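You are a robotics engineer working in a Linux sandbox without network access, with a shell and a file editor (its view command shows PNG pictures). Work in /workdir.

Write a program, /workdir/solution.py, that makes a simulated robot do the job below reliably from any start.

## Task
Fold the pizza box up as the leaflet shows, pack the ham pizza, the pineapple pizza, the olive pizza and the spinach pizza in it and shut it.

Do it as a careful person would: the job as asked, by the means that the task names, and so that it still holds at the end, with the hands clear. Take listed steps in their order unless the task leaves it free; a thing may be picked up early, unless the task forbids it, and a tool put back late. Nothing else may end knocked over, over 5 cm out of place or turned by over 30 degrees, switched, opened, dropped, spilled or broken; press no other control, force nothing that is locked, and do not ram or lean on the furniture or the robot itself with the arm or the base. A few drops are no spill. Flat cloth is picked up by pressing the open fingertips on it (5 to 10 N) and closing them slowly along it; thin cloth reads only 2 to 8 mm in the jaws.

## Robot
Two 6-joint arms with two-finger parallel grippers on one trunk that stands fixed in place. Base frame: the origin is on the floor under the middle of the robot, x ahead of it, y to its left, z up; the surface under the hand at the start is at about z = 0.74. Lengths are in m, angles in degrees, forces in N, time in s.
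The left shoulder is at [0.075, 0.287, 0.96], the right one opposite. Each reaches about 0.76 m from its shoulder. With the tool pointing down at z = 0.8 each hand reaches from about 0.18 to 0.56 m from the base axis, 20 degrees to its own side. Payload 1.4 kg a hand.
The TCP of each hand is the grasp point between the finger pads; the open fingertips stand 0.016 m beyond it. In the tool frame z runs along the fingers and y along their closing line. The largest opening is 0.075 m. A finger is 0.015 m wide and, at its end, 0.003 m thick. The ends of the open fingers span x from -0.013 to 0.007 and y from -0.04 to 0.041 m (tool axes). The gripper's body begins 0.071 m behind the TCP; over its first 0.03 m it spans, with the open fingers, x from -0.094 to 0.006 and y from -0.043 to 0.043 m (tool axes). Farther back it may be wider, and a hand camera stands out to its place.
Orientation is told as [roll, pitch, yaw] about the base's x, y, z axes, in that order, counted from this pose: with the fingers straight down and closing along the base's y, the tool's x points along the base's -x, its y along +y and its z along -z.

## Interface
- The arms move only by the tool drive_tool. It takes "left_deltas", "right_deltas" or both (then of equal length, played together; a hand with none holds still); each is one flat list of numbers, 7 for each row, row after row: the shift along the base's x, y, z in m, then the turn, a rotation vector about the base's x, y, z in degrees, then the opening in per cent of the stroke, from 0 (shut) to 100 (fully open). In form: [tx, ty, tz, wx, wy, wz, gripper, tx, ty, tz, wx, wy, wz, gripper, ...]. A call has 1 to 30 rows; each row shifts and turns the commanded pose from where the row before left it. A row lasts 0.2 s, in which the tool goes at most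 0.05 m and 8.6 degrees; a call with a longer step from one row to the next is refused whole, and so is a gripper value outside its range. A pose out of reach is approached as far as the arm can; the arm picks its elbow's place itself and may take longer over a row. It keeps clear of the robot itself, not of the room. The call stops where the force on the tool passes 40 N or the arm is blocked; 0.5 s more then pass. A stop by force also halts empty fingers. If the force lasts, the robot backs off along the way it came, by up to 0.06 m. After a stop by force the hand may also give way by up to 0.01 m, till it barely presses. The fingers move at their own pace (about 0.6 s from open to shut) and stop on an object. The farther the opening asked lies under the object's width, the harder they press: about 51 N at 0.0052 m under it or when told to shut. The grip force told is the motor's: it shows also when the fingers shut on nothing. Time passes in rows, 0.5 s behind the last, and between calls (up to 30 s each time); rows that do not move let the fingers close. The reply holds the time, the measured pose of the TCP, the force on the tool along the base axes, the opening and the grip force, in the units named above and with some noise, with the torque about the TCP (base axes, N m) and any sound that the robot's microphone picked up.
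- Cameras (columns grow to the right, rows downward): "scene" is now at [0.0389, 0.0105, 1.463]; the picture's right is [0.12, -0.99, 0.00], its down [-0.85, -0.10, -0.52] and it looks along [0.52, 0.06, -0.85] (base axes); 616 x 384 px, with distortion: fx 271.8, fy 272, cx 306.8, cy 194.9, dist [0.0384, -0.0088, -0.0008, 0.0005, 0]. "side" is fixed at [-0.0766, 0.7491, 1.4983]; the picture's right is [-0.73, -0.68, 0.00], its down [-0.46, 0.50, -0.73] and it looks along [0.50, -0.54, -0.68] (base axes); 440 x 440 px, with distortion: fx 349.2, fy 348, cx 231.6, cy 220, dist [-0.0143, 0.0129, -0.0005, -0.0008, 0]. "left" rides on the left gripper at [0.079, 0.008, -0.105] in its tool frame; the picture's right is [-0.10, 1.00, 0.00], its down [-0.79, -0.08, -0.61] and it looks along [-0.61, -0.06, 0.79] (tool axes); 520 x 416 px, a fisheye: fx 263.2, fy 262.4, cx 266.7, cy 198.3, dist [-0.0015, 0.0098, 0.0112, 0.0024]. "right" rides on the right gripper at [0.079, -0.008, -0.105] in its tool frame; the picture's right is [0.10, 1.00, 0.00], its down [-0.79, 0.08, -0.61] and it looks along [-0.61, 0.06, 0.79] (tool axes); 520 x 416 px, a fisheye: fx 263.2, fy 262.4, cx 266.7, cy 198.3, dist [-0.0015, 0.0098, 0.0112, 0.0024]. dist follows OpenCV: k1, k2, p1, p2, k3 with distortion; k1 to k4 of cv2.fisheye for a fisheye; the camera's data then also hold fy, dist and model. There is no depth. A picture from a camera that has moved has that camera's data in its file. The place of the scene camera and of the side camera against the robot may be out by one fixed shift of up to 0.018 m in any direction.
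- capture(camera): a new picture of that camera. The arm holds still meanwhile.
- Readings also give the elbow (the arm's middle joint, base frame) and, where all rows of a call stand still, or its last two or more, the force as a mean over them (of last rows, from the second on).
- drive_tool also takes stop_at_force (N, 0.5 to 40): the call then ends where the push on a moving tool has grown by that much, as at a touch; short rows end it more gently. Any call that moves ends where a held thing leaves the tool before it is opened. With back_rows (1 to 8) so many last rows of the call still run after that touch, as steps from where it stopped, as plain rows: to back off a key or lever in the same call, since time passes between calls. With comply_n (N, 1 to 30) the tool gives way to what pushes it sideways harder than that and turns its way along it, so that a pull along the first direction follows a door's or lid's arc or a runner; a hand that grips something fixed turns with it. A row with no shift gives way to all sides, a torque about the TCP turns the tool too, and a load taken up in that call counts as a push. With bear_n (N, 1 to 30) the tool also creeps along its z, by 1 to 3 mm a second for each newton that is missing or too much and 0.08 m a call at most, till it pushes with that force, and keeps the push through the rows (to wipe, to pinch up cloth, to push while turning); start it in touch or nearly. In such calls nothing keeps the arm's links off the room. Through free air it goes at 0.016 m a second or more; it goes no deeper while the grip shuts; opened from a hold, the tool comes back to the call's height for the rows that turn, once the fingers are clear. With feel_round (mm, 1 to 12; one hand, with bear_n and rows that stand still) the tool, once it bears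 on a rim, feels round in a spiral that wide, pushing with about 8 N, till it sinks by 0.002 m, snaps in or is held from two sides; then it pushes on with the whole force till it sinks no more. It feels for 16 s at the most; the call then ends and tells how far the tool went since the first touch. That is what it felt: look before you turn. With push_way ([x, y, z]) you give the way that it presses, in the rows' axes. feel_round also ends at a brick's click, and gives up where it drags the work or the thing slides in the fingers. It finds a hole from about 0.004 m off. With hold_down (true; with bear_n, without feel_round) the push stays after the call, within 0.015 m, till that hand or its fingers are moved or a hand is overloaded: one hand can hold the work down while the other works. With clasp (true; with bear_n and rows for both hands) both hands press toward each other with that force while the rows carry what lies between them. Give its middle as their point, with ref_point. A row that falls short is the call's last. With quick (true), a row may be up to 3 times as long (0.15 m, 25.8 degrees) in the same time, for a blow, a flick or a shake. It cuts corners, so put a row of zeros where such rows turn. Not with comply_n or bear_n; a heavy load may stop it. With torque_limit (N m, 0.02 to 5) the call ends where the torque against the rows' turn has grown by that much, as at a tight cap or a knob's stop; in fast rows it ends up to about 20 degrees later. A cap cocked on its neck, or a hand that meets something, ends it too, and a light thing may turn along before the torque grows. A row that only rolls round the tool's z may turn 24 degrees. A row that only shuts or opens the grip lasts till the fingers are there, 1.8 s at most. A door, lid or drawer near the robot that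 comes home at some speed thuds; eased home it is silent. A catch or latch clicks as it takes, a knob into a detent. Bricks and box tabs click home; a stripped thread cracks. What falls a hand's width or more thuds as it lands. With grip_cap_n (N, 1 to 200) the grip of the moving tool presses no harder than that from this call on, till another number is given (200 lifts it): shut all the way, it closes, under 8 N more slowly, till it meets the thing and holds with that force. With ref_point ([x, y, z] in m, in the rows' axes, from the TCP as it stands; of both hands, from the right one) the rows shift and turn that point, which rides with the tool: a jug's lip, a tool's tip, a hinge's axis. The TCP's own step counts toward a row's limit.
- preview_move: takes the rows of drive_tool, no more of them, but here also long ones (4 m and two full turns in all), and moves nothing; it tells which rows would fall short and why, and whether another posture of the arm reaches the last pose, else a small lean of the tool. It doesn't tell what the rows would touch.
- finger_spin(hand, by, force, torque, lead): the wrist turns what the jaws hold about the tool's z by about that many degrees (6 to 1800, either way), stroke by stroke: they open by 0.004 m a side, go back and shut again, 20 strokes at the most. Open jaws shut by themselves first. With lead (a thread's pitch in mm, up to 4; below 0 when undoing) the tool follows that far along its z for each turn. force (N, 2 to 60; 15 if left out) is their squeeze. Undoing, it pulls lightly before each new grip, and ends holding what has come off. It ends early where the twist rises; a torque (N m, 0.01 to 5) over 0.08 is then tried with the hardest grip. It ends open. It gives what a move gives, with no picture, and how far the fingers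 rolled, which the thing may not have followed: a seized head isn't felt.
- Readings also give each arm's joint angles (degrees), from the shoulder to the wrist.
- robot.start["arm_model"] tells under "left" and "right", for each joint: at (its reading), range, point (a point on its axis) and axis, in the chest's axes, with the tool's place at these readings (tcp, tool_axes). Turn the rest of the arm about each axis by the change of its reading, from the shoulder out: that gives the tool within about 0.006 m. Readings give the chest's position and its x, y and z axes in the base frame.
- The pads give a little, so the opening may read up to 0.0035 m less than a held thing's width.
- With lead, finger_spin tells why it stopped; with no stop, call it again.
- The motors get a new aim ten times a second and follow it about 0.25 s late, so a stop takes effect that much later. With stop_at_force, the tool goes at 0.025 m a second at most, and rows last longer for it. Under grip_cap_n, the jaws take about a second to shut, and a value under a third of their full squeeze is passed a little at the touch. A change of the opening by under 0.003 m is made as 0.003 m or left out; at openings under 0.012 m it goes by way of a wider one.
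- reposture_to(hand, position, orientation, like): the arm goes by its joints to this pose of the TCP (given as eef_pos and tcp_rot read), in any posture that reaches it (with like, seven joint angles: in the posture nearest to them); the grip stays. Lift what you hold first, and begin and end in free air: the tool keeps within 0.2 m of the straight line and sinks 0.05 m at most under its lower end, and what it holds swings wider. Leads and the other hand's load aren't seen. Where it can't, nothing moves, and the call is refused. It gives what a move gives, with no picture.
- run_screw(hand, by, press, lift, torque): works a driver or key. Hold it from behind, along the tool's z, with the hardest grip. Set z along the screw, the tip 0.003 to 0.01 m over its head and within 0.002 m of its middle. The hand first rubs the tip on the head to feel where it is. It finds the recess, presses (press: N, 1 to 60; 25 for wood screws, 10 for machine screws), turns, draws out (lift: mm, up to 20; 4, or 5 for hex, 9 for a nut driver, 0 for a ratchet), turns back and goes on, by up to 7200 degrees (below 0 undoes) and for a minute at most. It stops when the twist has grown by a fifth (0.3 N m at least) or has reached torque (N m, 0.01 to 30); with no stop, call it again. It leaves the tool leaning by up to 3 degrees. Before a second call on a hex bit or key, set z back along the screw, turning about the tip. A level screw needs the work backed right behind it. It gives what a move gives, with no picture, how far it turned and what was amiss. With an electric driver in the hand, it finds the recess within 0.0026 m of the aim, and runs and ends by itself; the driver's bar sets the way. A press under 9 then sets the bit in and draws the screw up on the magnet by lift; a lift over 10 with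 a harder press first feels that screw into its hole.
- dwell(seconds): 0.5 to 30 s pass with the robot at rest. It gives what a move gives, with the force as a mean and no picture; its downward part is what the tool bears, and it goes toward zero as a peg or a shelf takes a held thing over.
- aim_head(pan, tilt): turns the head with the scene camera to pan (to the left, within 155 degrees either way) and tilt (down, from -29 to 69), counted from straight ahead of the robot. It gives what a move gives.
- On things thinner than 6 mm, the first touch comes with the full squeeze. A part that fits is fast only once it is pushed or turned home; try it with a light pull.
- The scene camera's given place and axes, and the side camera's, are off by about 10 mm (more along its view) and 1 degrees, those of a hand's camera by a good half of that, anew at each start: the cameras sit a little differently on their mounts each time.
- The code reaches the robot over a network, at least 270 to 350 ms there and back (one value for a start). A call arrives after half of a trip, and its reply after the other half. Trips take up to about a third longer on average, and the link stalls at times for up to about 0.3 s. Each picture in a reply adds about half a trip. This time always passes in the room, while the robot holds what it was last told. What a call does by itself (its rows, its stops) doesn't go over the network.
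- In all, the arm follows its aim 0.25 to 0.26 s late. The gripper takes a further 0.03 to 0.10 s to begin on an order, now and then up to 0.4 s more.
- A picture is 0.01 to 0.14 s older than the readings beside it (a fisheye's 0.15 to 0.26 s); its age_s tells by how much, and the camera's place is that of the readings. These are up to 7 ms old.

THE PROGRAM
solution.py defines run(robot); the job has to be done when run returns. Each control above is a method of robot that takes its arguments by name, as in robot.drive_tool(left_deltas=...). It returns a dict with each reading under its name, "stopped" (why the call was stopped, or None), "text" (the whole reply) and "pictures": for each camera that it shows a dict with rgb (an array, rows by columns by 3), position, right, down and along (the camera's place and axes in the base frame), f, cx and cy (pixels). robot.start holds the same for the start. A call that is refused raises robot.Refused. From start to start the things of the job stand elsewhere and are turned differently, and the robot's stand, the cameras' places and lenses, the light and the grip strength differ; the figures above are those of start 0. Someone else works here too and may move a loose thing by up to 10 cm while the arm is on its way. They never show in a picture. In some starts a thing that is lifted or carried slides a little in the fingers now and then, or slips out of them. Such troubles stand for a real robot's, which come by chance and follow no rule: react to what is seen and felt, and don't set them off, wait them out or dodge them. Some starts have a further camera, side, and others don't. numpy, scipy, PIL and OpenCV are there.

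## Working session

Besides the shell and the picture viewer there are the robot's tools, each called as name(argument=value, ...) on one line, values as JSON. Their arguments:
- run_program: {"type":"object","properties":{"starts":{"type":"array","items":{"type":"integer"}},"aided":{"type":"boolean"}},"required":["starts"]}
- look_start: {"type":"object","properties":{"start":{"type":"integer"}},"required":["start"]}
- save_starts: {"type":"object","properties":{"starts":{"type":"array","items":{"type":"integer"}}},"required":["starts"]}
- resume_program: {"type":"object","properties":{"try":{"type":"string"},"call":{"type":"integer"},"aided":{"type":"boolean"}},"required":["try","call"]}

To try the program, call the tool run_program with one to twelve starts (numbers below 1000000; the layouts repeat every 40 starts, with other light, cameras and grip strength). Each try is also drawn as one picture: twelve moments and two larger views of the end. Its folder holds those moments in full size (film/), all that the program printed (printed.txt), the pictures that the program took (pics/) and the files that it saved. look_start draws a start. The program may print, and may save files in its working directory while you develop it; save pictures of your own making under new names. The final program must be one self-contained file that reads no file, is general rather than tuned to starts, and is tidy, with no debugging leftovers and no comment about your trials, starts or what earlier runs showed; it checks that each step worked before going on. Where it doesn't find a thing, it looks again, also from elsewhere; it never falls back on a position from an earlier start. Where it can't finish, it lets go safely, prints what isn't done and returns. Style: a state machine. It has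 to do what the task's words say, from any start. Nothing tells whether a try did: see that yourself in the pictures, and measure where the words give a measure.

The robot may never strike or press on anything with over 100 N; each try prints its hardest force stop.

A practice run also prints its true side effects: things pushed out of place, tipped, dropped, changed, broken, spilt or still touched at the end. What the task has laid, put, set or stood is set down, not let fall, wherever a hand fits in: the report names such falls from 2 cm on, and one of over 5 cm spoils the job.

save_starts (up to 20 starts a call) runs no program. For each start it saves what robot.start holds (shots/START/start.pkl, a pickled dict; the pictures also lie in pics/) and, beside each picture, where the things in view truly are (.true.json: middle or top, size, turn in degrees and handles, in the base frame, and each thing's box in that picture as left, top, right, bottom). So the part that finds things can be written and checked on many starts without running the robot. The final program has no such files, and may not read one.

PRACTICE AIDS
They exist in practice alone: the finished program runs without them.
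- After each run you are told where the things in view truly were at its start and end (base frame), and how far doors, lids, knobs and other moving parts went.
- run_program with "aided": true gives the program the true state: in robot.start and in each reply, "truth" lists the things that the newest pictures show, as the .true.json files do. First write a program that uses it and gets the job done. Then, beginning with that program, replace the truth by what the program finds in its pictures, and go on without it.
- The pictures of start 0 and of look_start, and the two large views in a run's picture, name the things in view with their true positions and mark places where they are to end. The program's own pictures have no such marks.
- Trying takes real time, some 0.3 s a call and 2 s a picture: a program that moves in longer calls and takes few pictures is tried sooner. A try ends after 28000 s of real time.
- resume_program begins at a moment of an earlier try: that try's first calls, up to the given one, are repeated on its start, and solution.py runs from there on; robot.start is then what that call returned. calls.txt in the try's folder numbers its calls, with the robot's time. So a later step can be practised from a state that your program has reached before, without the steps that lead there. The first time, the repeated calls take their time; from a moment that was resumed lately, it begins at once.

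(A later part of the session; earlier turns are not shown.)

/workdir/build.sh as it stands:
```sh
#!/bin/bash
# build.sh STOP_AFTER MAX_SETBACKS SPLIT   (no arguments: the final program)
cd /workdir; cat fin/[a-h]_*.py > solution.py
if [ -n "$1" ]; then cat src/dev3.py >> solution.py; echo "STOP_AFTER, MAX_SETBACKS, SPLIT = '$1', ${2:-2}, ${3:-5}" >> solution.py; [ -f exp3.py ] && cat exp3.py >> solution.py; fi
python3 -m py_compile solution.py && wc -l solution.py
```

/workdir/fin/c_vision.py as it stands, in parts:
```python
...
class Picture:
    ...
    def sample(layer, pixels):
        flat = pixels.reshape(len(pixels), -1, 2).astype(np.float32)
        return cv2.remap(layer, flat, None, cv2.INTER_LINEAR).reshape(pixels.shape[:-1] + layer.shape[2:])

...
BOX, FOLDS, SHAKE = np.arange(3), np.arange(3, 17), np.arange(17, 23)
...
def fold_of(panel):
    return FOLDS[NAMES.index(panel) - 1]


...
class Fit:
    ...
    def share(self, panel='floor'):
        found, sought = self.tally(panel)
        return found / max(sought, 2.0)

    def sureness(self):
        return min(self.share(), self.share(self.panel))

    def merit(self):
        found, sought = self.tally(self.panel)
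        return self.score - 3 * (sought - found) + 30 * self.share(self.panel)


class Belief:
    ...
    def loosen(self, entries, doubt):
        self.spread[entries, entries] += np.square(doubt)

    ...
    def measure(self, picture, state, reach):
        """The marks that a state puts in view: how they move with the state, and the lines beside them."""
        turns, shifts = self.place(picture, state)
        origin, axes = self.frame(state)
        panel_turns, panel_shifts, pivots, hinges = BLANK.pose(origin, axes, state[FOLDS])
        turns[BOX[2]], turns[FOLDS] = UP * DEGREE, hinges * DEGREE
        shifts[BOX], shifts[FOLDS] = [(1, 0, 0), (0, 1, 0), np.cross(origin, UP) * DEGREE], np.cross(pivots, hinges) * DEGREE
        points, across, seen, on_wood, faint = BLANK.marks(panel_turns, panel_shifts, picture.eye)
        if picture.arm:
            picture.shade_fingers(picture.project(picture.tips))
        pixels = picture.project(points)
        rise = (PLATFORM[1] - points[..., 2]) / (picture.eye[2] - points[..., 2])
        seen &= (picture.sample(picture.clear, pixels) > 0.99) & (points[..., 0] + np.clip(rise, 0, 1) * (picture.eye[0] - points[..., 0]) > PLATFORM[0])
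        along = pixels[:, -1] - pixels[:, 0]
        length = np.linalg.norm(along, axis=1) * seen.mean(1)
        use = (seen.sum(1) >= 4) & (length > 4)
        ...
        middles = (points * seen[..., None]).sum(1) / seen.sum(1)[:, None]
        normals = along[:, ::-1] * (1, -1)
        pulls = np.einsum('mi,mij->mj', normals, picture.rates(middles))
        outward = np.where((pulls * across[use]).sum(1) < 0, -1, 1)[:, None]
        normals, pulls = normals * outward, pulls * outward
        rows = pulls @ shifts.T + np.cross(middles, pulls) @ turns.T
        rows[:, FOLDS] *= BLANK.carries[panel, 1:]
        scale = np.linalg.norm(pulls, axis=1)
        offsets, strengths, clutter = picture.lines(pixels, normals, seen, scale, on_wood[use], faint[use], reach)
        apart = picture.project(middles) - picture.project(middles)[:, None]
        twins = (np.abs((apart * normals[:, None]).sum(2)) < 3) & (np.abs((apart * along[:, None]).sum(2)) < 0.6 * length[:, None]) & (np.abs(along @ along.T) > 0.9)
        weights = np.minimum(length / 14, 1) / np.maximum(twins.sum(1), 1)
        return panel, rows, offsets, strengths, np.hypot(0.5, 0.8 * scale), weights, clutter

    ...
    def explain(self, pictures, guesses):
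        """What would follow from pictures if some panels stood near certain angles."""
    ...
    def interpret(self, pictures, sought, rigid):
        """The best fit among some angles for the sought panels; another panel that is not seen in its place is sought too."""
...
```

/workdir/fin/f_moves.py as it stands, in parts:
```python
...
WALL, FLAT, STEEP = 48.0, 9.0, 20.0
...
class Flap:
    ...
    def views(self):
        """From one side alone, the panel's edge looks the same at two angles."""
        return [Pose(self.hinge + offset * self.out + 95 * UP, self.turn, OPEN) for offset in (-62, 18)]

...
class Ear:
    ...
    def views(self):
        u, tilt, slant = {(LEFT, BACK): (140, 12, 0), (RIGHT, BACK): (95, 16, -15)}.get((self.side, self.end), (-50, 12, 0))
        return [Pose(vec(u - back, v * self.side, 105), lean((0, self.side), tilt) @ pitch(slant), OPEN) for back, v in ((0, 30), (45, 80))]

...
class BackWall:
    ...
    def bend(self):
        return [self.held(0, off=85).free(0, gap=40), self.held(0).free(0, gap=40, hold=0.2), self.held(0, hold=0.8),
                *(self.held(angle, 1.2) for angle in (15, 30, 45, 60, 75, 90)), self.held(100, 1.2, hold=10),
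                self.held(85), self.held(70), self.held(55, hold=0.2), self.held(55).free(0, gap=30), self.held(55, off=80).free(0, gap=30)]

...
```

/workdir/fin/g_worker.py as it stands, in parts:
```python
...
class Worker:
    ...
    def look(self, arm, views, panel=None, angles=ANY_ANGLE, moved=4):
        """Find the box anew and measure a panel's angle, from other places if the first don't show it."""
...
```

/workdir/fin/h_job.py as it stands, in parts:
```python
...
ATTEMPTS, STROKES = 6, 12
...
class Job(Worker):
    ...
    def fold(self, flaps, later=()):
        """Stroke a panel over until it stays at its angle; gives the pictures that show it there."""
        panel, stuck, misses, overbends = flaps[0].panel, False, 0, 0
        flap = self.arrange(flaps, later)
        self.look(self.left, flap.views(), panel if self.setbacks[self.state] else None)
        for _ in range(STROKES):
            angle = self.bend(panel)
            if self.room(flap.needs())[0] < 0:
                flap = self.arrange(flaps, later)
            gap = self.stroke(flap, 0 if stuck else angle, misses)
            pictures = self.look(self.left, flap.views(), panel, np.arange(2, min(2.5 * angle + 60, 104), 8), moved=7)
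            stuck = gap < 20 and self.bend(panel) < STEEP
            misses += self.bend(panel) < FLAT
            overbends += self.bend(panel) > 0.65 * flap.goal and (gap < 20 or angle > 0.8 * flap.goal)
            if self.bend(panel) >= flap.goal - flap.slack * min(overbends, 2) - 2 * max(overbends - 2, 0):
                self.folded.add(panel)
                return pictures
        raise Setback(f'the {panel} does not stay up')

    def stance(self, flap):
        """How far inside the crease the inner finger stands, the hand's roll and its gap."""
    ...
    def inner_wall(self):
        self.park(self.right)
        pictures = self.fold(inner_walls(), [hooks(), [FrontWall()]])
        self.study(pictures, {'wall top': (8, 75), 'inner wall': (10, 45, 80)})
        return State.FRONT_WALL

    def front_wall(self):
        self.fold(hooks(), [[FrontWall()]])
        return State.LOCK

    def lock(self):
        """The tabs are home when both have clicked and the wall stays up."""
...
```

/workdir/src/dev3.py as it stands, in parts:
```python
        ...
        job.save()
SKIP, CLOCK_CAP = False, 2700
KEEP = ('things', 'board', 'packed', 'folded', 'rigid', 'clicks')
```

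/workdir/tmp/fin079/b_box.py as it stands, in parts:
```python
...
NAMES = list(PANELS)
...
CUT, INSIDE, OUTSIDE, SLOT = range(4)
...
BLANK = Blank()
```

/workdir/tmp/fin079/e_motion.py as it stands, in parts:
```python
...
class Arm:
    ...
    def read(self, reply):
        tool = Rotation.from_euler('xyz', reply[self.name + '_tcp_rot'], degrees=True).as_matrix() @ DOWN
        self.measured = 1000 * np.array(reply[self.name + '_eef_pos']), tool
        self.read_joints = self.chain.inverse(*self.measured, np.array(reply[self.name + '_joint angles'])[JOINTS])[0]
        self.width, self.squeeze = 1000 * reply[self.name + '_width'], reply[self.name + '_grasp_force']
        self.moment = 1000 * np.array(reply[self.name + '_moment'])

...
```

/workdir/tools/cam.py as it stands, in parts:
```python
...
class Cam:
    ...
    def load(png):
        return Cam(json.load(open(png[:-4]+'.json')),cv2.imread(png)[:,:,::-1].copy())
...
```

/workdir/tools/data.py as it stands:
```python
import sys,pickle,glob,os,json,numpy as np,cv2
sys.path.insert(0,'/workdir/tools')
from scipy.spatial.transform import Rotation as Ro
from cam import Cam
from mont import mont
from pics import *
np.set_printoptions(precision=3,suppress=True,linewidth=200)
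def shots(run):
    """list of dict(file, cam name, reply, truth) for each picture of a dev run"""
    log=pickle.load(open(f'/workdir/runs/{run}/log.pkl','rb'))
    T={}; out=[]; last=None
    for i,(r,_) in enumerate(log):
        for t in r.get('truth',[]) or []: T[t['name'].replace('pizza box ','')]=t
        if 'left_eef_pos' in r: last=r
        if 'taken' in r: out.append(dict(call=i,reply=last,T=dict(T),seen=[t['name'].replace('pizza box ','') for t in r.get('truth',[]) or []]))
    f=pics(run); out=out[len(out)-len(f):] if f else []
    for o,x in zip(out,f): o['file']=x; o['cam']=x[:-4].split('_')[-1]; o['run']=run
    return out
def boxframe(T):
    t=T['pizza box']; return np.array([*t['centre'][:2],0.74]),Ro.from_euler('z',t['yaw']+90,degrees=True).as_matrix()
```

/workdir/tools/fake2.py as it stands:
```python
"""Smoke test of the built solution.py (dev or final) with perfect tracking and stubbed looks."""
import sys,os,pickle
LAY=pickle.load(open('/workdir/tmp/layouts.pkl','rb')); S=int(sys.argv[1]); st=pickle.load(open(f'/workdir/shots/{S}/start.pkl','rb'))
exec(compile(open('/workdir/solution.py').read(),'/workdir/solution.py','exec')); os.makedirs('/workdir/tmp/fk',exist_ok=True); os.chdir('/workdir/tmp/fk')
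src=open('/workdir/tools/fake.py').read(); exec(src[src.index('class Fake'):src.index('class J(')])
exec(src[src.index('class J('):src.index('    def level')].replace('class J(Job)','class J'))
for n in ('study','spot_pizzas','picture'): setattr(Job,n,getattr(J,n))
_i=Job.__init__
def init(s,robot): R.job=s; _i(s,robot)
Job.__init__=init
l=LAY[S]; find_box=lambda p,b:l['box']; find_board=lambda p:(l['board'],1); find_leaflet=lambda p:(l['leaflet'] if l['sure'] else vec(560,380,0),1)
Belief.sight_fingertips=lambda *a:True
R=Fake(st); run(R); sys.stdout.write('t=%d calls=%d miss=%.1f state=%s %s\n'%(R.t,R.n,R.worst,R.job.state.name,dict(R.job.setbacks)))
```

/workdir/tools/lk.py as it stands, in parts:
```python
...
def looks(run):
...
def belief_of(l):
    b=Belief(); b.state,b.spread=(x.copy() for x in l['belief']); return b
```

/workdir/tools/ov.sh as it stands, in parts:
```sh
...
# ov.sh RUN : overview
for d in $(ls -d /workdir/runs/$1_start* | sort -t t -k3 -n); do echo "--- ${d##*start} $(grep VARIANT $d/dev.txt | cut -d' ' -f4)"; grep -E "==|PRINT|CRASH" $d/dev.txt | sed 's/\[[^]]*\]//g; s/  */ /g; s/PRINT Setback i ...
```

```bash
cd /workdir; sed -n '/def marks/,$p' fin/b_box.py; sed -n '/def lines/,/^def \|^class /p' fin/c_vision.py; cat tools/lk.py | head -30
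```

```text
    def marks(self, turns, shifts, eye):
        """Points along each mark, the way across it, whether the eye sees them, and how the mark looks."""
        turn, above = turns[self.panel], turns[np.array(self.parents)[self.panel], :, 2]
        points = np.einsum('mij,mkj->mki', turn, self.points) + shifts[self.panel, None]
        face, across, to_eye = turn[:, :, 2], np.einsum('mij,mj->mi', turn, self.across), eye - points.mean(1)
        bend = (face * above).sum(1)
        corner = (face + above) / np.maximum(1 + bend, 0.6)[:, None]
        near_face = face * (np.sign((face * to_eye).sum(1)) * ((across * to_eye).sum(1) < 0))[:, None]
        kind = self.kind[:, None]
        points += CARD / 2 * np.select([kind == CUT, kind == INSIDE, kind == OUTSIDE], [near_face, corner, -corner], 0.5 * face)[:, None]
        shares = self.crossings(turns, shifts, eye, points)
        own = np.nonzero(self.kind == CUT)[0]
        shares[self.panel[own], own] = np.inf
        seen = shares.min(0) > 0.998
        seen[(self.kind == OUTSIDE) & (bend > 0.8) & (face[:, 2] > 0.5)] = False
        alone = np.isinf(self.crossings(turns, shifts, eye, points.mean(1) + 6 * across).min(0))
        on_wood = (self.kind == CUT) & alone & (np.abs(face[:, 2]) > 0.7)
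        faint = (self.kind == INSIDE) & (bend > 0.9)
        return points, across, seen, on_wood, faint


BLANK = Blank()
    def lines(self, pixels, normals, weights, scale, on_wood, faint, reach):
        """Offsets and strengths of the four best lines that run beside each mark."""
        steps = np.arange(-reach - 5, reach + 5.1, 0.5)
        grid = pixels[:, :, None] + steps[:, None] * normals[:, None, None]
        weights = weights[:, :, None] / weights.sum(1)[:, None, None]
        light, hue, clear = ((self.sample(layer, grid) * weights).sum(1) for layer in (self.light, self.hue, self.clear))

        def slope(profile, width, order):
            return gaussian_filter1d(profile, 2 * width, order=order) * (2 * width) ** order

        sharp = np.maximum(np.abs(slope(light, 1, 1)) / 0.07, slope(light, 1.2, 2) / 0.04)
        soft = np.where(scale[:, None] > 0.8, slope(light, 2.2, 2), slope(light, 1.3, 2)) / 0.011
        wood = np.maximum(slope(hue, 1.5, 1), 0) / 0.01 + 0.6 * np.minimum(sharp, 1)
        response = np.select([faint[:, None], on_wood[:, None]], [soft, wood], sharp)
        usable = cv2.erode(np.uint8(clear > 0.99), np.ones((1, 11), np.uint8))[:, 10:-10] > 0
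        before, here, after = response[:, 9:-11], response[:, 10:-10], response[:, 11:-9]
        peaks = np.where(usable & (here > before) & (here >= after), np.maximum(here, 0), 0)
        places = steps[10:-10] + 0.25 * (before - after) / np.minimum(before - 2 * here + after, -1e-6)
        strength = peaks ** 3 / (1 + peaks ** 3) / (1 + faint[:, None] * (peaks / 5.5) ** 6)
        best = np.argsort(-strength)[:, :4]
        return np.take_along_axis(places, best, 1), np.take_along_axis(strength, best, 1), strength.sum(1) / (2 * reach)


def fingertip(pictures, guess):
import sys; sys.path.insert(0,'/workdir/tools')
from vis import *
np.set_printoptions(precision=1,suppress=True,linewidth=200)
def looks(run):
    st,L=pickle.load(open(f'/workdir/runs/{run}/looks.pkl','rb'))
    ch={h:Chain(st['arm_model'][h],np.array(st['chest position'])) for h in HANDS}
    files=[f for f in sorted(glob.glob(f'/workdir/runs/{run}/pics/*.png'),key=lambda f:int(os.path.basename(f).split('_')[0])) if not os.path.basename(f).startswith('000')]
    caps=[int(l.split()[0]) for l in open(f'/workdir/runs/{run}/calls.txt') if 'capture' in l]
    F=dict(zip(caps[::-1],files[::-1]))
    for l in L:
        l['run']=run
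        for p in l['pics']: p['file']=F.get(p['n']); p['ch']=ch
    return L
def pic_of(l):
    f=l['file']; d=json.load(open(f[:-4]+'.json')); d['rgb']=cv2.imread(f)[:,:,::-1].copy(); h=l['cam']
    arm=types.SimpleNamespace(chain=l['ch'][h],read_joints=l['joints']) if h in HANDS else None
    return Picture(h,d,arm)
def belief_of(l):
    b=Belief(); b.state,b.spread=(x.copy() for x in l['belief']); return b
```

```bash
cd /workdir; cat tools/vis.py | head -20; cat > tmp/mkset.py <<'EOF'
import sys,glob,re,pickle,random
sys.path.insert(0,'tools')
from lk import *
bad,good=[],[]
for run in sorted(glob.glob('runs/07[6-9]_start*')):
    r=run.split('/')[1]
    try: L=looks(r)
    except Exception as e: continue
    txt=open(run+'/dev.txt').read(); seen=set()
    for l in L:
        p=l['panel']
        if not p or 'ear' in p or p in('back wall','lid','wall top') or len(l['angles'])<5 or l['angles'][0]!=2 or any(q['file'] is None for q in l['pics']): continue
        k=fold_of(p)
        m=re.search(r'SEE %d \w+ %s (FAIL|sh (\S+) (\S+) a=(-?\d+))'%(l['n'],p),txt)
        if not m: continue
        got=None if m[1]=='FAIL' else int(m[4]); tr=l['truth'][k]
        if got is None or abs(got-tr)>(9 if p!='inner wall' else 22):
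            if (p,round(tr/5)) not in seen and r[:3]!='076' or p=='flap' and (p,round(tr/5)) not in seen: bad.append((r,l['n']))
            seen.add((p,round(tr/5)))
        elif tr<55 and r[:3]=='079': good.append((r,l['n']))
random.seed(1); good=random.sample(good,44)
pickle.dump((bad,good),open('tmp/aset.pkl','wb')); print(len(bad),len(good))
EOF
python3 tmp/mkset.py; cat > tmp/evalias.py <<'EOF'
import sys,pickle
sys.path.insert(0,'tools')
from lk import *
from multiprocessing import Pool
bad,good=pickle.load(open('tmp/aset.pkl','rb'))
def one(a):
    r,n=a; l=[l for l in looks(r) if l['n']==n][0]; P=list(map(pic_of,l['pics'])); p=l['panel']; k=fold_of(p)
    b=belief_of(l); b.loosen(FOLDS,[1.5 if abs(b[q])>8 and q not in l.get('rigid',{}) else .3 for q in NAMES[1:]]); b.loosen(BOX,(7,7,7/3))
    fits=[b.explain(P,{p:x}) for x in l['angles']]
    if max(f.sureness() for f in fits)<0.7:
        b.loosen(BOX,(21,21,7)); fits+=[b.explain(P,{p:x}) for x in l['angles']]
    ex=(lambda s:s[fold_of('wall top')]) if p=='inner wall' else (lambda s:0)
    return r,n,p,l['belief'][0][k]+ex(l['belief'][0]),l['truth'][k]+ex(l['truth']),[(f.state[k]+ex(f.state),f.merit(),f.sureness()) for f in fits]
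if __name__=='__main__':
    with Pool(2) as pool: res=pool.map(one,bad+good,1)
    pickle.dump(res,open(sys.argv[1],'wb'))
    for pen in (0,4,8):
        out=[]
        for r,n,p,prior,tr,F in res:
            a,m,s=max(F,key=lambda f:f[1]-pen*np.clip((prior-f[0])/5,0,1))
            if abs(a-tr)>9 or s<0.7:
                near=max([f for f in F if abs(f[0]-tr)<=9],key=lambda f:f[1],default=(0,-99,0))
                out.append('%s:%d %s %d/%d/%d d%.0f s%.2f'%(r[9:],n,''.join(w[0] for w in p.split()),prior,tr,a,m-near[1],s))
        print('pen',pen,len(out),'; '.join(out) if pen!=4 else '')
EOF
export OMP_NUM_THREADS=1; time python3 tmp/evalias.py tmp/v0.pkl
```

```text
import sys; sys.path.insert(0,'/workdir/tools')
from data import *
import types
for f in sorted(glob.glob('/workdir/fin/[a-h]_*.py')): exec(compile(open(f).read(),f,'exec'))
TN={'left lid wing':'left wing','right lid wing':'right wing','lid flap':'flap'}
def truth_state(T):
    t=T['pizza box']; T={TN.get(k,k):v for k,v in T.items()}
    return np.r_[1000*np.array(t['centre'][:2]),(t['yaw']+90+180)%360-180,[T[n]['now'] if n in T else 0 for n in NAMES[1:]]]
def chains(run):
    st=pickle.load(open(f'/workdir/runs/{run}/log.pkl','rb'))[0][0]
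    return {h:Chain(st['arm_model'][h],np.array(st['chest position'])) for h in HANDS}
def picture(s,ch):
    d=json.load(open(s['file'][:-4]+'.json')); d['rgb']=cv2.imread(s['file'])[:,:,::-1].copy(); h=s['cam']; arm=None
    if h in HANDS:
        r=s['reply']; tool=Rotation.from_euler('xyz',r[h+'_tcp_rot'],degrees=True).as_matrix()@DOWN
        arm=types.SimpleNamespace(chain=ch[h],read_joints=ch[h].inverse(1000*np.array(r[h+'_eef_pos']),tool,np.array(r[h+'_joint angles'])[JOINTS])[0])
    return Picture(h,d,arm)
def draw(b,pic,state,scale=1.5,gamma=1):
    m=b.measure(pic,state,8); o,A=b.frame(state); t,s,_,_=BLANK.pose(o,A,state[FOLDS]); P,ac,seen,wood,faint=BLANK.marks(t,s,pic.eye)
    im=(pic.rgb[:,:,::-1]*(0.7+0.3*pic.clear[...,None])).astype(np.uint8); im=cv2.resize(im,None,fx=scale,fy=scale,interpolation=cv2.INTER_CUBIC)
29 44
pen 0 24 1:689 f 12/32/4 d56 s0.87; 35:774 f 13/35/-1 d33 s0.81; 36:587 f 20/36/6 d16 s0.75; 39:787 f 12/31/6 d14 s0.82; 45:684 f 11/30/3 d14 s0.85; 45:699 f 3/33/14 d42 s0.84; 49:817 f 13/33/6 d4 s0.80; 50:629 rw 2/0/5 d0 s0.54; 51:658 rw 15/40/20 d9 s0.72; 51:722 f 13/36/2 d23 s0.82; 53:801 f 14/36/14 d22 s0.84; 55:744 rw 16/36/26 d2 s0.85; 56:838 f 18/35/0 d19 s0.77; 58:60 ls 7/21/81 d4 s0.72; 59:376 iw -1/6/4 d0 s0.69; 61:555 lw 13/33/16 d7 s0.85; 65:716 f 41/40/6 d1 s0.78; 66:830 f 15/36/34 d0 s0.69; 69:459 fw 0/16/1 d5 s0.81; 69:478 fw 1/24/14 d3 s0.78; 69:502 fw 30/38/39 d0 s0.70; 69:662 rw 17/43/16 d10 s0.76; 60:364 iw 19/28/17 d21 s0.79; 65:397 iw 21/35/18 d8 s0.74
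pen 4 23 
pen 8 22 1:689 f 12/32/4 d56 s0.87; 35:774 f 13/35/-1 d33 s0.81; 36:587 f 20/36/6 d16 s0.75; 39:787 f 12/31/6 d14 s0.82; 45:684 f 11/30/3 d14 s0.85; 45:699 f 3/33/14 d42 s0.84; 50:629 rw 2/0/5 d0 s0.54; 51:658 rw 15/40/20 d9 s0.72; 51:722 f 13/36/2 d23 s0.82; 53:801 f 14/36/14 d22 s0.84; 55:744 rw 16/36/26 d2 s0.85; 56:838 f 18/35/19 d12 s0.80; 58:60 ls 7/21/81 d4 s0.72; 59:376 iw -1/6/4 d0 s0.69; 61:555 lw 13/33/16 d7 s0.85; 66:830 f 15/36/34 d0 s0.69; 69:459 fw 0/16/1 d5 s0.81; 69:478 fw 1/24/14 d3 s0.78; 69:502 fw 30/38/39 d0 s0.70; 69:662 rw 17/43/16 d10 s0.76; 60:364 iw 19/28/17 d21 s0.79; 65:397 iw 21/35/18 d8 s0.74
real	2m11.564s
user	4m9.883s
sys	0m4.946s
```

```bash
cd /workdir; cp -r fin tmp/fin080pre; cat > tmp/ed82.py <<'EOF'
import sys
sys.path.insert(0,'/workdir/tools'); from sub import *
sub('b', """        faint = (self.kind == INSIDE) & (bend > 0.9)
        return points, across, seen, on_wood, faint
""", """        return points, across, seen, on_wood, np.where(self.kind == INSIDE, bend, 0)
""")
sub('c', """scale, on_wood, faint, reach):
        \"\"\"Offsets and strengths of the four best lines that run beside each mark.\"\"\"
""", """scale, on_wood, flatness, reach):
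        \"\"\"Offsets and strengths of the four best lines that run beside each mark; a crease that is hardly bent shows as a soft line.\"\"\"
        faint, slight = flatness[:, None] > 0.9, flatness[:, None] > 0.62
""")
sub('c', "np.select([faint[:, None], on_wood[:, None]], [soft, wood], sharp)", "np.select([faint, slight, on_wood[:, None]], [soft, np.maximum(np.minimum(soft, 3), sharp), wood], sharp)")
sub('c', "(1 + faint[:, None] * (peaks", "(1 + faint * (peaks")
sub('c', "points, across, seen, on_wood, faint = BLANK", "points, across, seen, on_wood, flatness = BLANK")
sub('c', "on_wood[use], faint[use], reach", "on_wood[use], flatness[use], reach")
EOF
python3 tmp/ed82.py; export OMP_NUM_THREADS=1; time python3 tmp/evalias.py tmp/v1.pkl
```

```text
pen 0 6 50:629 rw 2/0/5 d0 s0.54; 58:60 ls 7/21/81 d1 s0.72; 59:376 iw -1/6/4 d0 s0.69; 69:459 fw 0/16/1 d5 s0.81; 69:478 fw 1/24/14 d3 s0.78; 69:502 fw 30/38/29 d0 s0.68
pen 4 6 
pen 8 6 50:629 rw 2/0/5 d0 s0.54; 58:60 ls 7/21/81 d1 s0.72; 59:376 iw -1/6/4 d0 s0.69; 69:459 fw 0/16/1 d5 s0.81; 69:478 fw 1/24/14 d3 s0.78; 69:502 fw 30/38/29 d0 s0.68
real	2m31.325s
user	4m41.378s
sys	0m5.114s
```

```bash
cd /workdir; cat > tmp/ed83.py <<'EOF'
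import sys
sys.path.insert(0,'/workdir/tools'); from sub import *
sub('h', """            pictures = self.look(self.left, flap.views(), panel, np.arange(2, min(2.5 * angle + 60, 104), 8), moved=7)
""", """            most = 104 if gap < 40 else np.clip(2.5 * angle + 40, 44, 104)
            pictures = self.look(self.left, flap.views(), panel, np.arange(2, most, 8), moved=7)
""")
EOF
python3 tmp/ed83.py; sed -i 's/P,ac,seen,wood,faint=BLANK.marks(t,s,pic.eye)/P,ac,seen,wood,faint=BLANK.marks(t,s,pic.eye); faint=faint>0.9/' tools/vis.py
cat > tmp/evlid.py <<'EOF'
import sys,pickle
sys.path.insert(0,'tools')
from lk import *
from multiprocessing import Pool
def one(s):
    out=[]
    L=[l for l in looks(f'079_start{s}') if l['panel']=='back wall']
    for l in L[1:3]:
        P=list(map(pic_of,l['pics'])); b=belief_of(l); b.loosen(FOLDS,[1.5 if abs(b[q])>8 and q not in l.get('rigid',{}) else .3 for q in NAMES[1:]]); b.loosen(BOX,(l['moved'],l['moved'],l['moved']/3))
        f=b.interpret(P,l['sought'],l['rigid']); e=f.state[:17]-l['truth']
        out.append('%d:%d sh %.2f %.2f bw %d lid %d err %s'%(s,l['n'],f.share(),f.sureness(),f.state[fold_of('back wall')],f.state[fold_of('lid')],e[:3]))
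    return '\n'.join(out)
if __name__=='__main__':
    with Pool(2) as p: print('\n'.join(p.map(one,[57,59,61,63,65,69],1)))
EOF
export OMP_NUM_THREADS=1; time python3 tmp/evlid.py; for s in 57 59 61 63 65 69; do grep 'SEE.*back wall' runs/079_start$s/dev.txt | sed -n 2,3p | cut -c1-75; done
```

```text
57:835 sh 0.97 0.97 bw 37 lid 0 err [-1.  -4.2  0.4]
57:936 sh 0.96 0.93 bw 38 lid -1 err [-1.1  0.5 -0.7]
59:769 sh 0.93 0.93 bw 40 lid -2 err [ 2.8 -2.7 -1.2]
59:858 sh 0.89 0.89 bw 40 lid -2 err [ 1.8 -3.6 -1. ]
61:731 sh 0.95 0.95 bw 31 lid 10 err [-4.7 -4.5 -1.1]
61:839 sh 0.94 0.92 bw 36 lid 1 err [-3.6 -2.8 -1.2]
63:766 sh 0.96 0.96 bw 37 lid 1 err [ 8.4 -4.2 -0.8]
63:871 sh 0.89 0.82 bw 38 lid -1 err [ 7.5 -5.1 -1.8]
65:844 sh 0.97 0.97 bw 40 lid 0 err [ 1.2  1.3 -0.3]
65:945 sh 0.89 0.82 bw 35 lid 0 err [-4.1 -0.   0.2]
69:769 sh 0.93 0.87 bw 34 lid 3 err [-15.4   1.8   1.1]
69:874 sh 0.93 0.90 bw 38 lid -2 err [-16.5   1.9   1.1]
835 SEE 835 left back wall sh 0.96 0.99 a=32/5 err [-3.1 -3.5  0.3] bw-6 li
939 SEE 936 right back wall sh 0.95 0.93 a=39/-2 err [-1.6 -0.2 -1. ]  17.8
769 SEE 769 left back wall sh 0.94 0.95 a=32/8 err [ 1.  -2.7 -1.5] wt+7 iw
861 SEE 858 right back wall sh 0.89 0.87 a=37/3 err [ 1.2 -3.4 -0.7] rbe+4 
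731 SEE 731 left back wall sh 0.96 0.97 a=30/11 err [-4.8 -4.9 -1. ] iw+4 b
842 SEE 839 right back wall sh 0.93 0.92 a=36/0 err [-3.  -2.9 -1.2] rbe+3 
766 SEE 766 left back wall sh 0.93 0.92 a=36/2 err [ 8.  -3.9 -0.9] rbe-6 w
874 SEE 871 right back wall sh 0.90 0.84 a=38/-1 err [ 7.8 -4.8 -1.8] wt+3 
844 SEE 844 left back wall sh 0.95 0.96 a=41/-1 err [ 1.1  1.2 -0.2] flap+6
948 SEE 945 right back wall sh 0.90 0.85 a=37/-1 err [-4.2  0.4  0.2] rbe+5
769 SEE 769 left back wall sh 0.93 0.88 a=37/0 err [-15.2   1.8   1. ] wt+7
877 SEE 874 right back wall sh 0.93 0.90 a=39/-3 err [-17.5   1.7   1.2] wt
real	0m47.771s
user	1m32.904s
sys	0m0.385s
```

```bash
cd /workdir; grep -H 'PRINT Setback' runs/079_*/dev.txt runs/078_*/dev.txt 2>/dev/null | grep -v 'shutting the lid' | sed 's#runs/##; s#/dev.txt:# #; s/PRINT Setback in//' | cut -c1-150; grep -h '!!' runs/079_*/dev.txt | grep -v 'CLICK' | cut -d' ' -f3- | sed 's/row [0-9]*/row N/; s/[0-9.]\+/#/g' | cut -c1-100 | sort | uniq -c | sort -rn | head; for s in 57 58 59 60 61 62 63 64 65 66 68 69; do echo "$s $(grep -h ' == ' runs/079_start$s/dev.txt | awk '{printf "%s ", $4}')"; done
```

```text
079_start57 324  folding the ears in: the right front ear does not stay in
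079_start59 170  folding the ears in: the right back ear is not where it should be
079_start59 308  folding the ears in: the left front ear is not where it should be
079_start60 464  locking the inner wall over the ears: stopped in row 8 (right hand): the arm was blocked (hand on something outside); the commanded p
079_start60 492  locking the inner wall over the ears: stopped in row 8 (right hand): the arm was blocked (hand on something outside); the commanded p
079_start60 509  locking the inner wall over the ears: stopped in row 8 (right hand): the arm was blocked (hand on something outside); the commanded p
079_start60 526  locking the inner wall over the ears: stopped in row 8 (right hand): the arm was blocked (hand on something outside); the commanded p
079_start62 704  raising the front wall: stopped in row 3 (left hand): the force on the tool passed its limit at 40 N (the readings are from after the
079_start62 1050  raising the front wall: the front wall does not stay up
079_start62 1398  raising the front wall: the front wall does not stay up
079_start63 461  locking the inner wall over the ears: the inner wall does not roll over
079_start64 499  locking the inner wall over the ears: stopped in row 3 (left hand): the force on the tool passed its limit at 42 N (the readings are 
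079_start65 179  folding the ears in: the right back ear is not where it should be
079_start66 923  folding up the wings and the flap of the lid: the flap is not where it should be
079_start68 185  folding the ears in: the right back ear is not where it should be
079_start68 215  folding the ears in: the right back ear is not where it should be
079_start68 245  folding the ears in: the right back ear is not where it should be
079_start68 275  folding the ears in: the right back ear is not where it should be
079_start69 396  creasing the inner wall: stopped in row 2 (left hand): the force on the tool passed its limit at 44 N (the readings are from after th
     47 stopped in row N (left hand): the held thing left the tool; the commanded pose is now the 
     27 stopped in row N (left hand): the force on the tool passed its limit at # N (the readings
     16 ached as far as the arm can: row N (row #: the arm would meet the other arm; short by # m and # degr
      5 stopped in row N (left hand): the held thing left the tool; the commanded pose is now the
      4 stopped in row N (right hand): the arm was blocked (hand on something outside); the comman
      4 stopped in row N (left hand): the arm was blocked; the commanded pose is now the measured
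      2 oached as far as the arm can: row N (row #: the arm would meet the other arm; short by # m and # deg
      1 stopped in row N (left hand): the force on the tool passed its limit at # N (the reading
      1 stopped in row N (left hand): the arm was blocked (hand on something outside); the command
57 54s 378s 431s 930s 1181s 1311s 1440s 1984s 2077s 2227s 
58 47s 396s 453s 902s 1222s 1315s 1426s 2029s 2119s 2282s 
59 44s 307s 367s 925s 1236s 1360s 1463s 1888s 1983s 2139s 
60 40s 289s 347s 752s 961s 1078s 
61 43s 299s 331s 725s 1039s 1130s 1247s 1700s 1793s 1954s 2115s 
62 44s 360s 413s 824s 1098s 
63 41s 314s 368s 743s 952s 1077s 1301s 1782s 1873s 2031s 
64 41s 353s 395s 762s 1011s 1236s 1389s 1850s 1942s 2095s 
65 39s 288s 347s 822s 1100s 1220s 1350s 2018s 2110s 2271s 2459s 
66 40s 316s 369s 754s 1097s 1273s 1398s 2159s 2252s 2417s 
68 41s 340s 399s 
69 42s 312s 350s 758s 1123s 1305s 1406s 1861s 1955s 2129s 2310s 
```

```bash
cd /workdir; grep -c 'passed its limit' runs/079_*/dev.txt | sed 's/runs.079_start//; s/.dev.txt//' | tr '\n' ' '; echo; awk '/== INNER_WALL/{f=1} f' runs/079_start62/dev.txt | grep -v 'CHECKPOINT\| go ' | cut -c1-125 | sed -n '1,30p'; echo; awk '/== INNER_WALL/{f=1} f' runs/079_start61/dev.txt | grep -v 'CHECKPOINT\| go ' | cut -c1-125 | sed -n '1,16p'
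```

```text
57:1 58:1 59:1 60:2 61:0 62:15 63:0 64:3 65:1 66:4 68:0 69:3 
438 == INNER_WALL 1098s [434 175 13] wt=2 iw=70
439 CARRY [420. 180.  10.] [35. 94. 28.]
442 SEE 442 left  sh 0.93 err [ 19.4 -13.   -1. ]  0.2s
444 do L[51 76 27] e[-2 -1 -1] F[-1 1 -2] w40/0 |  
445 do L[51 77 27] e[-1 -1 -1] F[-8 4 2] w2/23 |  ls=89
446 do L[51 77 28] e[1 -2 0] F[-7 2 1] w2/23 | 405 191 12 
447 do L[60 75 96] e[10 -3 3] F[0 1 3] w26/0 |  ls=86
450 SEE 450 left  sh 0.94 err [ 18.4 -12.6  -1.6]  0.3s
450 ARRANGE Hook front wall 0 room 17
456 SEE 456 left  sh 0.86 err [ 18.4 -14.7  -1.8]  0.9s
456 STROKE front wall 0 1138s
458 do L[-71 -2 20] e[-1 1 -2] F[0 0 -3] w75/0 |  
459 do L[-73 0 7] e[-3 3 -1] F[-1 -1 -3] w75/0 |  
460 do L[-91 -2 4] e[-2 1 5] F[9 -3 -10] w75/0 |  
461 do L[-91 0 4] e[-2 3 2] F[4 2 -21] w75/0 |  
462 do L[-92 1 4] e[-3 4 2] F[-3 2 -20] w75/0 |  
463 do L[-91 0 4] e[-3 3 2] F[7 -1 -24] w75/0 |  
464 do L[-92 1 4] e[-3 4 2] F[-1 2 -21] w75/0 |  
464 LEVEL 3.1 0.90
465 do L[-89 2 1] e[-10 5 -1] F[10 -2 -28] w60/7 | 399 191 13 wt=5 iw=84
466 do L[-87 -4 9] e[1 -3 1] F[4 -2 -2] w74/0 | 405 191 13 wt=3 iw=70
467 do L[-89 -2 5] e[-1 -1 6] F[-1 -2 -18] w73/0 |  
468 do L[-92 2 4] e[-4 4 2] F[-3 -1 -23] w73/0 |  
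469 do L[-90 2 2] e[-2 4 0] F[5 -1 -26] w73/0 |  
469 LEVEL 3.4 0.37
470 do L[-88 2 2] e[-5 3 0] F[7 0 -23] w60/8 | 403 190 13 wt=5 iw=82
471 do L[-88 -2 9] e[-1 0 1] F[-2 1 4] w74/0 |  wt=3 iw=71
472 do L[-88 -1 5] e[0 0 7] F[0 -3 -15] w74/0 | 405 191 13 
473 do L[-90 3 4] e[-2 5 3] F[-3 0 -23] w73/0 |  
474 do L[-89 2 3] e[0 4 2] F[2 -1 -24] w73/0 |  

417 == INNER_WALL 1039s [438 91 24] wt=40 iw=39
418 ARRANGE Hook front wall 0 room 22
424 SEE 424 left  sh 0.86 err [-3.1 -2.1  0.1] wt-37 iw+36 0.8s
424 STROKE front wall 0 1061s
426 do L[-91 11 20] e[-1 0 -2] F[-2 2 -3] w74/0 |  
427 do L[-92 13 7] e[-2 2 -1] F[-1 0 -4] w74/0 |  
428 do L[-111 11 5] e[-4 0 6] F[3 -3 -9] w74/0 |  
429 do L[-112 15 2] e[-5 4 0] F[4 0 -25] w74/2 |  
429 LEVEL 2.4 0.59
430 !! stopped in row 2 (left hand): the held thing left the tool; the commanded pose is now the 
431 do L[-107 16 3] e[-7 3 1] F[6 0 -23] w59/0 | 434 89 25 wt=44 iw=41
432 do L[-103 13 10] e[-1 0 2] F[0 2 3] w74/0 |  wt=41 iw=39
433 do L[-103 13 6] e[-1 -1 7] F[-1 1 -13] w74/0 |  
434 do L[-104 20 1] e[-2 7 -1] F[1 -1 -24] w73/0 |  
435 do L[-103 16 3] e[0 3 1] F[5 -3 -24] w73/0 |  
435 LEVEL 2.7 0.45
```

```bash
cd /workdir; cat > tmp/ed84.py <<'EOF'
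import sys
sys.path.insert(0,'/workdir/tools'); from sub import *
sub('h', """    def front_wall(self):
""", """    def front_wall(self):
        \"\"\"The fingers can't take the front wall while the inner wall leans far out over it.\"\"\"
        if self.setbacks[self.state] and self.belief['front wall'] < FLAT and self.bend('inner wall') < 78:
            self.inner_wall()
""")
sub('h', """                self.folded.add(panel)
                return pictures
""", """                self.folded.add(panel)
                return pictures
            if misses >= STROKES / 2:
                break
""")
EOF
python3 tmp/ed84.py; sed -i 's/SKIP, CLOCK_CAP = False, 2700/SKIP, CLOCK_CAP = False, 2450/' src/dev3.py; ./build.sh DONE 4 5 && time python3 tools/fake2.py 5 2>&1 | tail -5; rm -rf tmp/fin080; cp -r fin tmp/fin080
```

```text
2031 solution.py
t=1121 calls=461 miss=0.1 state=DONE {}
real	0m34.439s
user	0m33.850s
sys	0m0.708s
```

run_program(starts=[70,71,72,75,76,78,80,84,100,102,108,107], aided=true)

```text
start 70: the program ran to its end; ended at 2093 s after 875 calls; force stops 0; side effects: none; picture: runs/080_start70/film.png
truly, at the start (base frame, m): pizza box middle [0.286, 0.196, 0.741], turned -111.0 degrees; ham pizza middle [0.323, -0.194, 0.759], turned -167.0 degrees; pizza box inside top [0.287, 0.196, 0.743], turned -111.0 degrees; pineapple pizza middle [0.41, -0.173, 0.759], turned -97.0 degrees; olive pizza middle [0.302, -0.106, 0.759], turned -27.0 degrees; spinach pizza middle [0.39, -0.086, 0.759], turned 43.0 degrees; pizza box right back ear middle [0.35, 0.046, 0.741], turned to 0.0 degrees (shut 90.0, open 0.0); pizza box right side middle [0.244, 0.086, 0.741], turned to 0.0 degrees (shut 90.0, open 0.0); pizza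 box back wall middle [0.392, 0.156, 0.741], turned to -0.0 degrees (shut 90.0, open 0.0); small beech board middle [0.356, -0.14, 0.745], turned -167.0 degrees; pizza box right lid wing middle [0.458, 0.016, 0.741], turned to 0.0 degrees (shut 90.0, open 0.0); pizza box lid middle [0.493, 0.118, 0.741], turned to 0.0 degrees (shut 90.0, open 0.0); pizza box right front ear middle [0.137, 0.126, 0.741], turned to -0.0 degrees (shut 90.0, open 0.0); pizza box front wall middle [0.18, 0.236, 0.741], turned to -0.0 degrees (shut 90.0, open 0.0); pizza box left back ear middle [0.433, 0.267, 0.741], turned to 0.0 degrees (shut 90.0, open 0.0); pizza box left side middle [0.327, 0.307, 0.741], turned to 0.0 degrees (shut 90.0, open 0.0)
truly, at the end (base frame, m): pizza box middle [0.315, 0.067, 0.741], turned -67.0 degrees; ham pizza middle [0.3, 0.023, 0.752], turned -143.0 degrees; pizza box inside top [0.316, 0.068, 0.743], turned -67.0 degrees; pineapple pizza middle [0.362, 0.049, 0.752], turned -75.0 degrees; olive pizza middle [0.272, 0.089, 0.752], turned -28.0 degrees; spinach pizza middle [0.338, 0.114, 0.752], turned 67.0 degrees; box leaflet middle [0.531, 0.554, 0.873], turned -100.0 degrees; pizza box left lid wing middle [0.284, 0.151, 0.772], turned to 90.5 degrees (shut 90.0, open 0.0); pizza box left side middle [0.278, 0.154, 0.766], turned to 89.5 degrees (shut 90.0, open 0.0); napkin middle [0.536, -0.398, 0.759], its own corners [[0.519, -0.476, 0.741], [0.457, -0.378, 0.741], [0.627, -0.301, 0.741], [0.66, -0.479, 0.741]], 32% lying open; pizza box left back ear middle [0.368, 0.162, 0.766], turned to 90.2 degrees (shut 90.0, open 0.0); small beech board middle [0.356, -0.14, 0.745], turned -167.0 degrees; pizza box left front ear middle [0.21,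 0.094, 0.766], turned to 89.6 degrees (shut 90.0, open 0.0); pizza box lid middle [0.321, 0.07, 0.791], turned to 91.6 degrees (shut 90.0, open 0.0); pizza box back wall middle [0.398, 0.102, 0.766], turned to 87.4 degrees (shut 90.0, open 0.0)
truly, parts that move: pizza box right back ear turns from 90 (shut) to 0 (open) degrees: 0 at the start, -16 to 155.5 on the way, 90 at the end; pizza box right side turns from 90 (shut) to 0 (open) degrees: 0 at the start, 0 to 143.2 on the way, 89.5 at the end; pizza box back wall turns from 90 (shut) to 0 (open) degrees: -0 at the start, -1.6 to 87.4 on the way, 87.4 at the end; pizza box right lid wing turns from 90 (shut) to 0 (open) degrees: 0 at the start, 0 to 159.7 on the way, 95.2 at the end; pizza box lid turns from 90 (shut) to 0 (open) degrees: 0 at the start, -0.4 to 91.7 on the way, 91.6 at the end; pizza box right front ear turns from 90 (shut) to 0 (open) degrees: -0 at the start, -15 to 138.8 on the way, 89.6 at the end; pizza box front wall turns from 90 (shut) to 0 (open) degrees: -0 at the start, -0.2 to 90.8 on the way, 89.4 at the end; pizza box left back ear turns from 90 (shut) to 0 (open) degrees: 0 at the start, -14.9 to 158.3 on the way, 90.2 at the end

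start 71: the program ran to its end; ended at 2255 s after 917 calls; force stops 1, the hardest at 40 N; side effects: none; picture: runs/080_start71/film.png
truly, at the start (base frame, m): pizza box middle [0.362, 0.171, 0.741], turned -95.0 degrees; ham pizza middle [0.439, -0.064, 0.759], turned 65.0 degrees; pizza box inside top [0.364, 0.171, 0.743], turned -95.0 degrees; pineapple pizza middle [0.401, -0.146, 0.759], turned 135.0 degrees; olive pizza middle [0.521, -0.102, 0.759], turned -155.0 degrees; spinach pizza middle [0.483, -0.184, 0.759], turned -85.0 degrees; small beech board middle [0.461, -0.124, 0.745], turned 65.0 degrees; pizza box right front ear middle [0.238, 0.063, 0.741], turned to -0.0 degrees (shut 90.0, open 0.0); pizza box right side middle [0.352, 0.053, 0.741], turned to 0.0 degrees (shut 90.0, open 0.0); pizza box front wall middle [0.25, 0.18, 0.741], turned to -0.0 degrees (shut 90.0, open 0.0); pizza box wall top middle [0.222, 0.183, 0.741], turned to -0.0 degrees (shut 90.0, open 0.0); pizza box inner wall middle [0.195, 0.185, 0.741], turned to 0.0 degrees (shut 90.0, open 0.0); pizza box right back ear middle [0.465, 0.044, 0.741], turned to 0.0 degrees (shut 90.0, open 0.0); pizza box left front ear middle [0.258, 0.298, 0.741], turned to -0.0 degrees (shut 90.0, open 0.0); pizza box back wall middle [0.475, 0.161, 0.741], turned to -0.0 degrees (shut 90.0, open 0.0); pizza box left side middle [0.372, 0.289, 0.741], turned to 0.0 degrees (shut 90.0, open 0.0)
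truly, at the end (base frame, m): pizza box middle [0.296, 0.093, 0.741], turned -63.0 degrees; ham pizza middle [0.318, 0.141, 0.752], turned 91.0 degrees; pizza box inside top [0.298, 0.094, 0.743], turned -63.0 degrees; pineapple pizza middle [0.255, 0.11, 0.752], turned 162.0 degrees; olive pizza middle [0.349, 0.083, 0.752], turned -130.0 degrees; spinach pizza middle [0.286, 0.047, 0.752], turned -59.0 degrees; pizza box left lid wing middle [0.26, 0.174, 0.771], turned to 91.5 degrees (shut 90.0, open 0.0); pizza box left side middle [0.254, 0.177, 0.766], turned to 89.6 degrees (shut 90.0, open 0.0); napkin middle [0.536, -0.398, 0.759], its own corners [[0.519, -0.476, 0.741], [0.457, -0.378, 0.741], [0.627, -0.301, 0.741], [0.66, -0.479, 0.741]], 32% lying open; pizza box left back ear middle [0.342, 0.192, 0.766], turned to 91.4 degrees (shut 90.0, open 0.0); pizza box left front ear middle [0.191, 0.113, 0.766], turned to 89.6 degrees (shut 90.0, open 0.0); pizza box lid middle [0.303, 0.096, 0.79], turned to 92.1 degrees (shut 90.0, open 0.0); pizza box back wall middle [0.377, 0.134, 0.766], turned to 87.6 degrees (shut 90.0, open 0.0); box leaflet middle [0.639, 0.533, 0.873], turned -107.0 degrees
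truly, parts that move: pizza box right front ear turns from 90 (shut) to 0 (open) degrees: -0 at the start, -10.3 to 139.4 on the way, 89.6 at the end; pizza box right side turns from 90 (shut) to 0 (open) degrees: 0 at the start, 0 to 141 on the way, 89.6 at the end; pizza box front wall turns from 90 (shut) to 0 (open) degrees: -0 at the start, -1.1 to 90.6 on the way, 89.5 at the end; pizza box wall top turns from 90 (shut) to 0 (open) degrees: -0 at the start, -0 to 82.3 on the way, 80.6 at the end; pizza box inner wall turns from 90 (shut) to 0 (open) degrees: 0 at the start, 0 to 131.1 on the way, 98.5 at the end; pizza box right back ear turns from 90 (shut) to 0 (open) degrees: 0 at the start, -10.6 to 155.5 on the way, 91.4 at the end; pizza box left front ear turns from 90 (shut) to 0 (open) degrees: -0 at the start, -17.5 to 143.8 on the way, 89.6 at the end; pizza box back wall turns from 90 (shut) to 0 (open) degrees: -0 at the start, -1.8 to 87.6 on the way, 87.6 at the end

start 72: the program ran to its end; ended at 2088 s after 856 calls; force stops 0; side effects: none; picture: runs/080_start72/film.png
truly, at the start (base frame, m): pizza box middle [0.34, 0.173, 0.741], turned -106.0 degrees; ham pizza middle [0.4, -0.2, 0.759], turned -156.0 degrees; pizza box inside top [0.342, 0.172, 0.743], turned -106.0 degrees; pineapple pizza middle [0.482, -0.163, 0.759], turned -86.0 degrees; olive pizza middle [0.363, -0.118, 0.759], turned -16.0 degrees; spinach pizza middle [0.445, -0.081, 0.759], turned 54.0 degrees; pizza box right side middle [0.307, 0.059, 0.741], turned to 0.0 degrees (shut 90.0, open 0.0); pizza box right front ear middle [0.197, 0.091, 0.741], turned to -0.0 degrees (shut 90.0, open 0.0); pizza box front wall middle [0.231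, 0.204, 0.741], turned to -0.0 degrees (shut 90.0, open 0.0); pizza box right back ear middle [0.416, 0.028, 0.741], turned to 0.0 degrees (shut 90.0, open 0.0); pizza box back wall middle [0.449, 0.141, 0.741], turned to -0.0 degrees (shut 90.0, open 0.0); pizza box wall top middle [0.205, 0.212, 0.741], turned to -0.0 degrees (shut 90.0, open 0.0); pizza box inner wall middle [0.179, 0.219, 0.741], turned to 0.0 degrees (shut 90.0, open 0.0); pizza box left side middle [0.373, 0.286, 0.741], turned to 0.0 degrees (shut 90.0, open 0.0); small beech board middle [0.422, -0.141, 0.745], turned -156.0 degrees; pizza box left front ear middle [0.263, 0.318, 0.741], turned to -0.0 degrees (shut 90.0, open 0.0)
truly, at the end (base frame, m): pizza box middle [0.327, 0.081, 0.741], turned -68.0 degrees; ham pizza middle [0.31, 0.039, 0.752], turned -132.0 degrees; pizza box inside top [0.328, 0.082, 0.743], turned -68.0 degrees; pineapple pizza middle [0.374, 0.063, 0.752], turned -62.0 degrees; olive pizza middle [0.285, 0.103, 0.752], turned 12.0 degrees; spinach pizza middle [0.349, 0.127, 0.752], turned 29.0 degrees; box leaflet middle [0.544, 0.554, 0.873], turned -104.0 degrees; pizza box left lid wing middle [0.297, 0.166, 0.773], turned to 90.9 degrees (shut 90.0, open 0.0); pizza box left side middle [0.292, 0.169, 0.766], turned to 89.5 degrees (shut 90.0, open 0.0); pizza box left back ear middle [0.381, 0.175, 0.766], turned to 90.6 degrees (shut 90.0, open 0.0); napkin middle [0.536, -0.398, 0.759], its own corners [[0.519, -0.476, 0.741], [0.457, -0.378, 0.741], [0.627, -0.301, 0.741], [0.66, -0.479, 0.741]], 32% lying open; pizza box left front ear middle [0.223, 0.11, 0.766], turned to 89.6 degrees (shut 90.0, open 0.0); pizza box lid middle [0.334, 0.084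, 0.792], turned to 91.0 degrees (shut 90.0, open 0.0); pizza box back wall middle [0.411, 0.115, 0.766], turned to 87.4 degrees (shut 90.0, open 0.0); pizza box wall top middle [0.247, 0.05, 0.79], turned to 85.0 degrees (shut 90.0, open 0.0)
truly, parts that move: pizza box right side turns from 90 (shut) to 0 (open) degrees: 0 at the start, 0 to 142.1 on the way, 89.5 at the end; pizza box right front ear turns from 90 (shut) to 0 (open) degrees: -0 at the start, -12.8 to 137.6 on the way, 89.6 at the end; pizza box front wall turns from 90 (shut) to 0 (open) degrees: -0 at the start, -0.3 to 90.5 on the way, 89.4 at the end; pizza box right back ear turns from 90 (shut) to 0 (open) degrees: 0 at the start, -13 to 156 on the way, 90.5 at the end; pizza box back wall turns from 90 (shut) to 0 (open) degrees: -0 at the start, -1.8 to 87.4 on the way, 87.4 at the end; pizza box wall top turns from 90 (shut) to 0 (open) degrees: -0 at the start, -0.1 to 86.8 on the way, 85 at the end; pizza box inner wall turns from 90 (shut) to 0 (open) degrees: 0 at the start, 0 to 134.2 on the way, 94.1 at the end; pizza box left side turns from 90 (shut) to 0 (open) degrees: 0 at the start, 0 to 144.3 on the way, 89.5 at the end

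start 75: the program ran to its end; ended at 2221 s after 905 calls; force stops 1, the hardest at 40 N; side effects: none; picture: runs/080_start75/film.png
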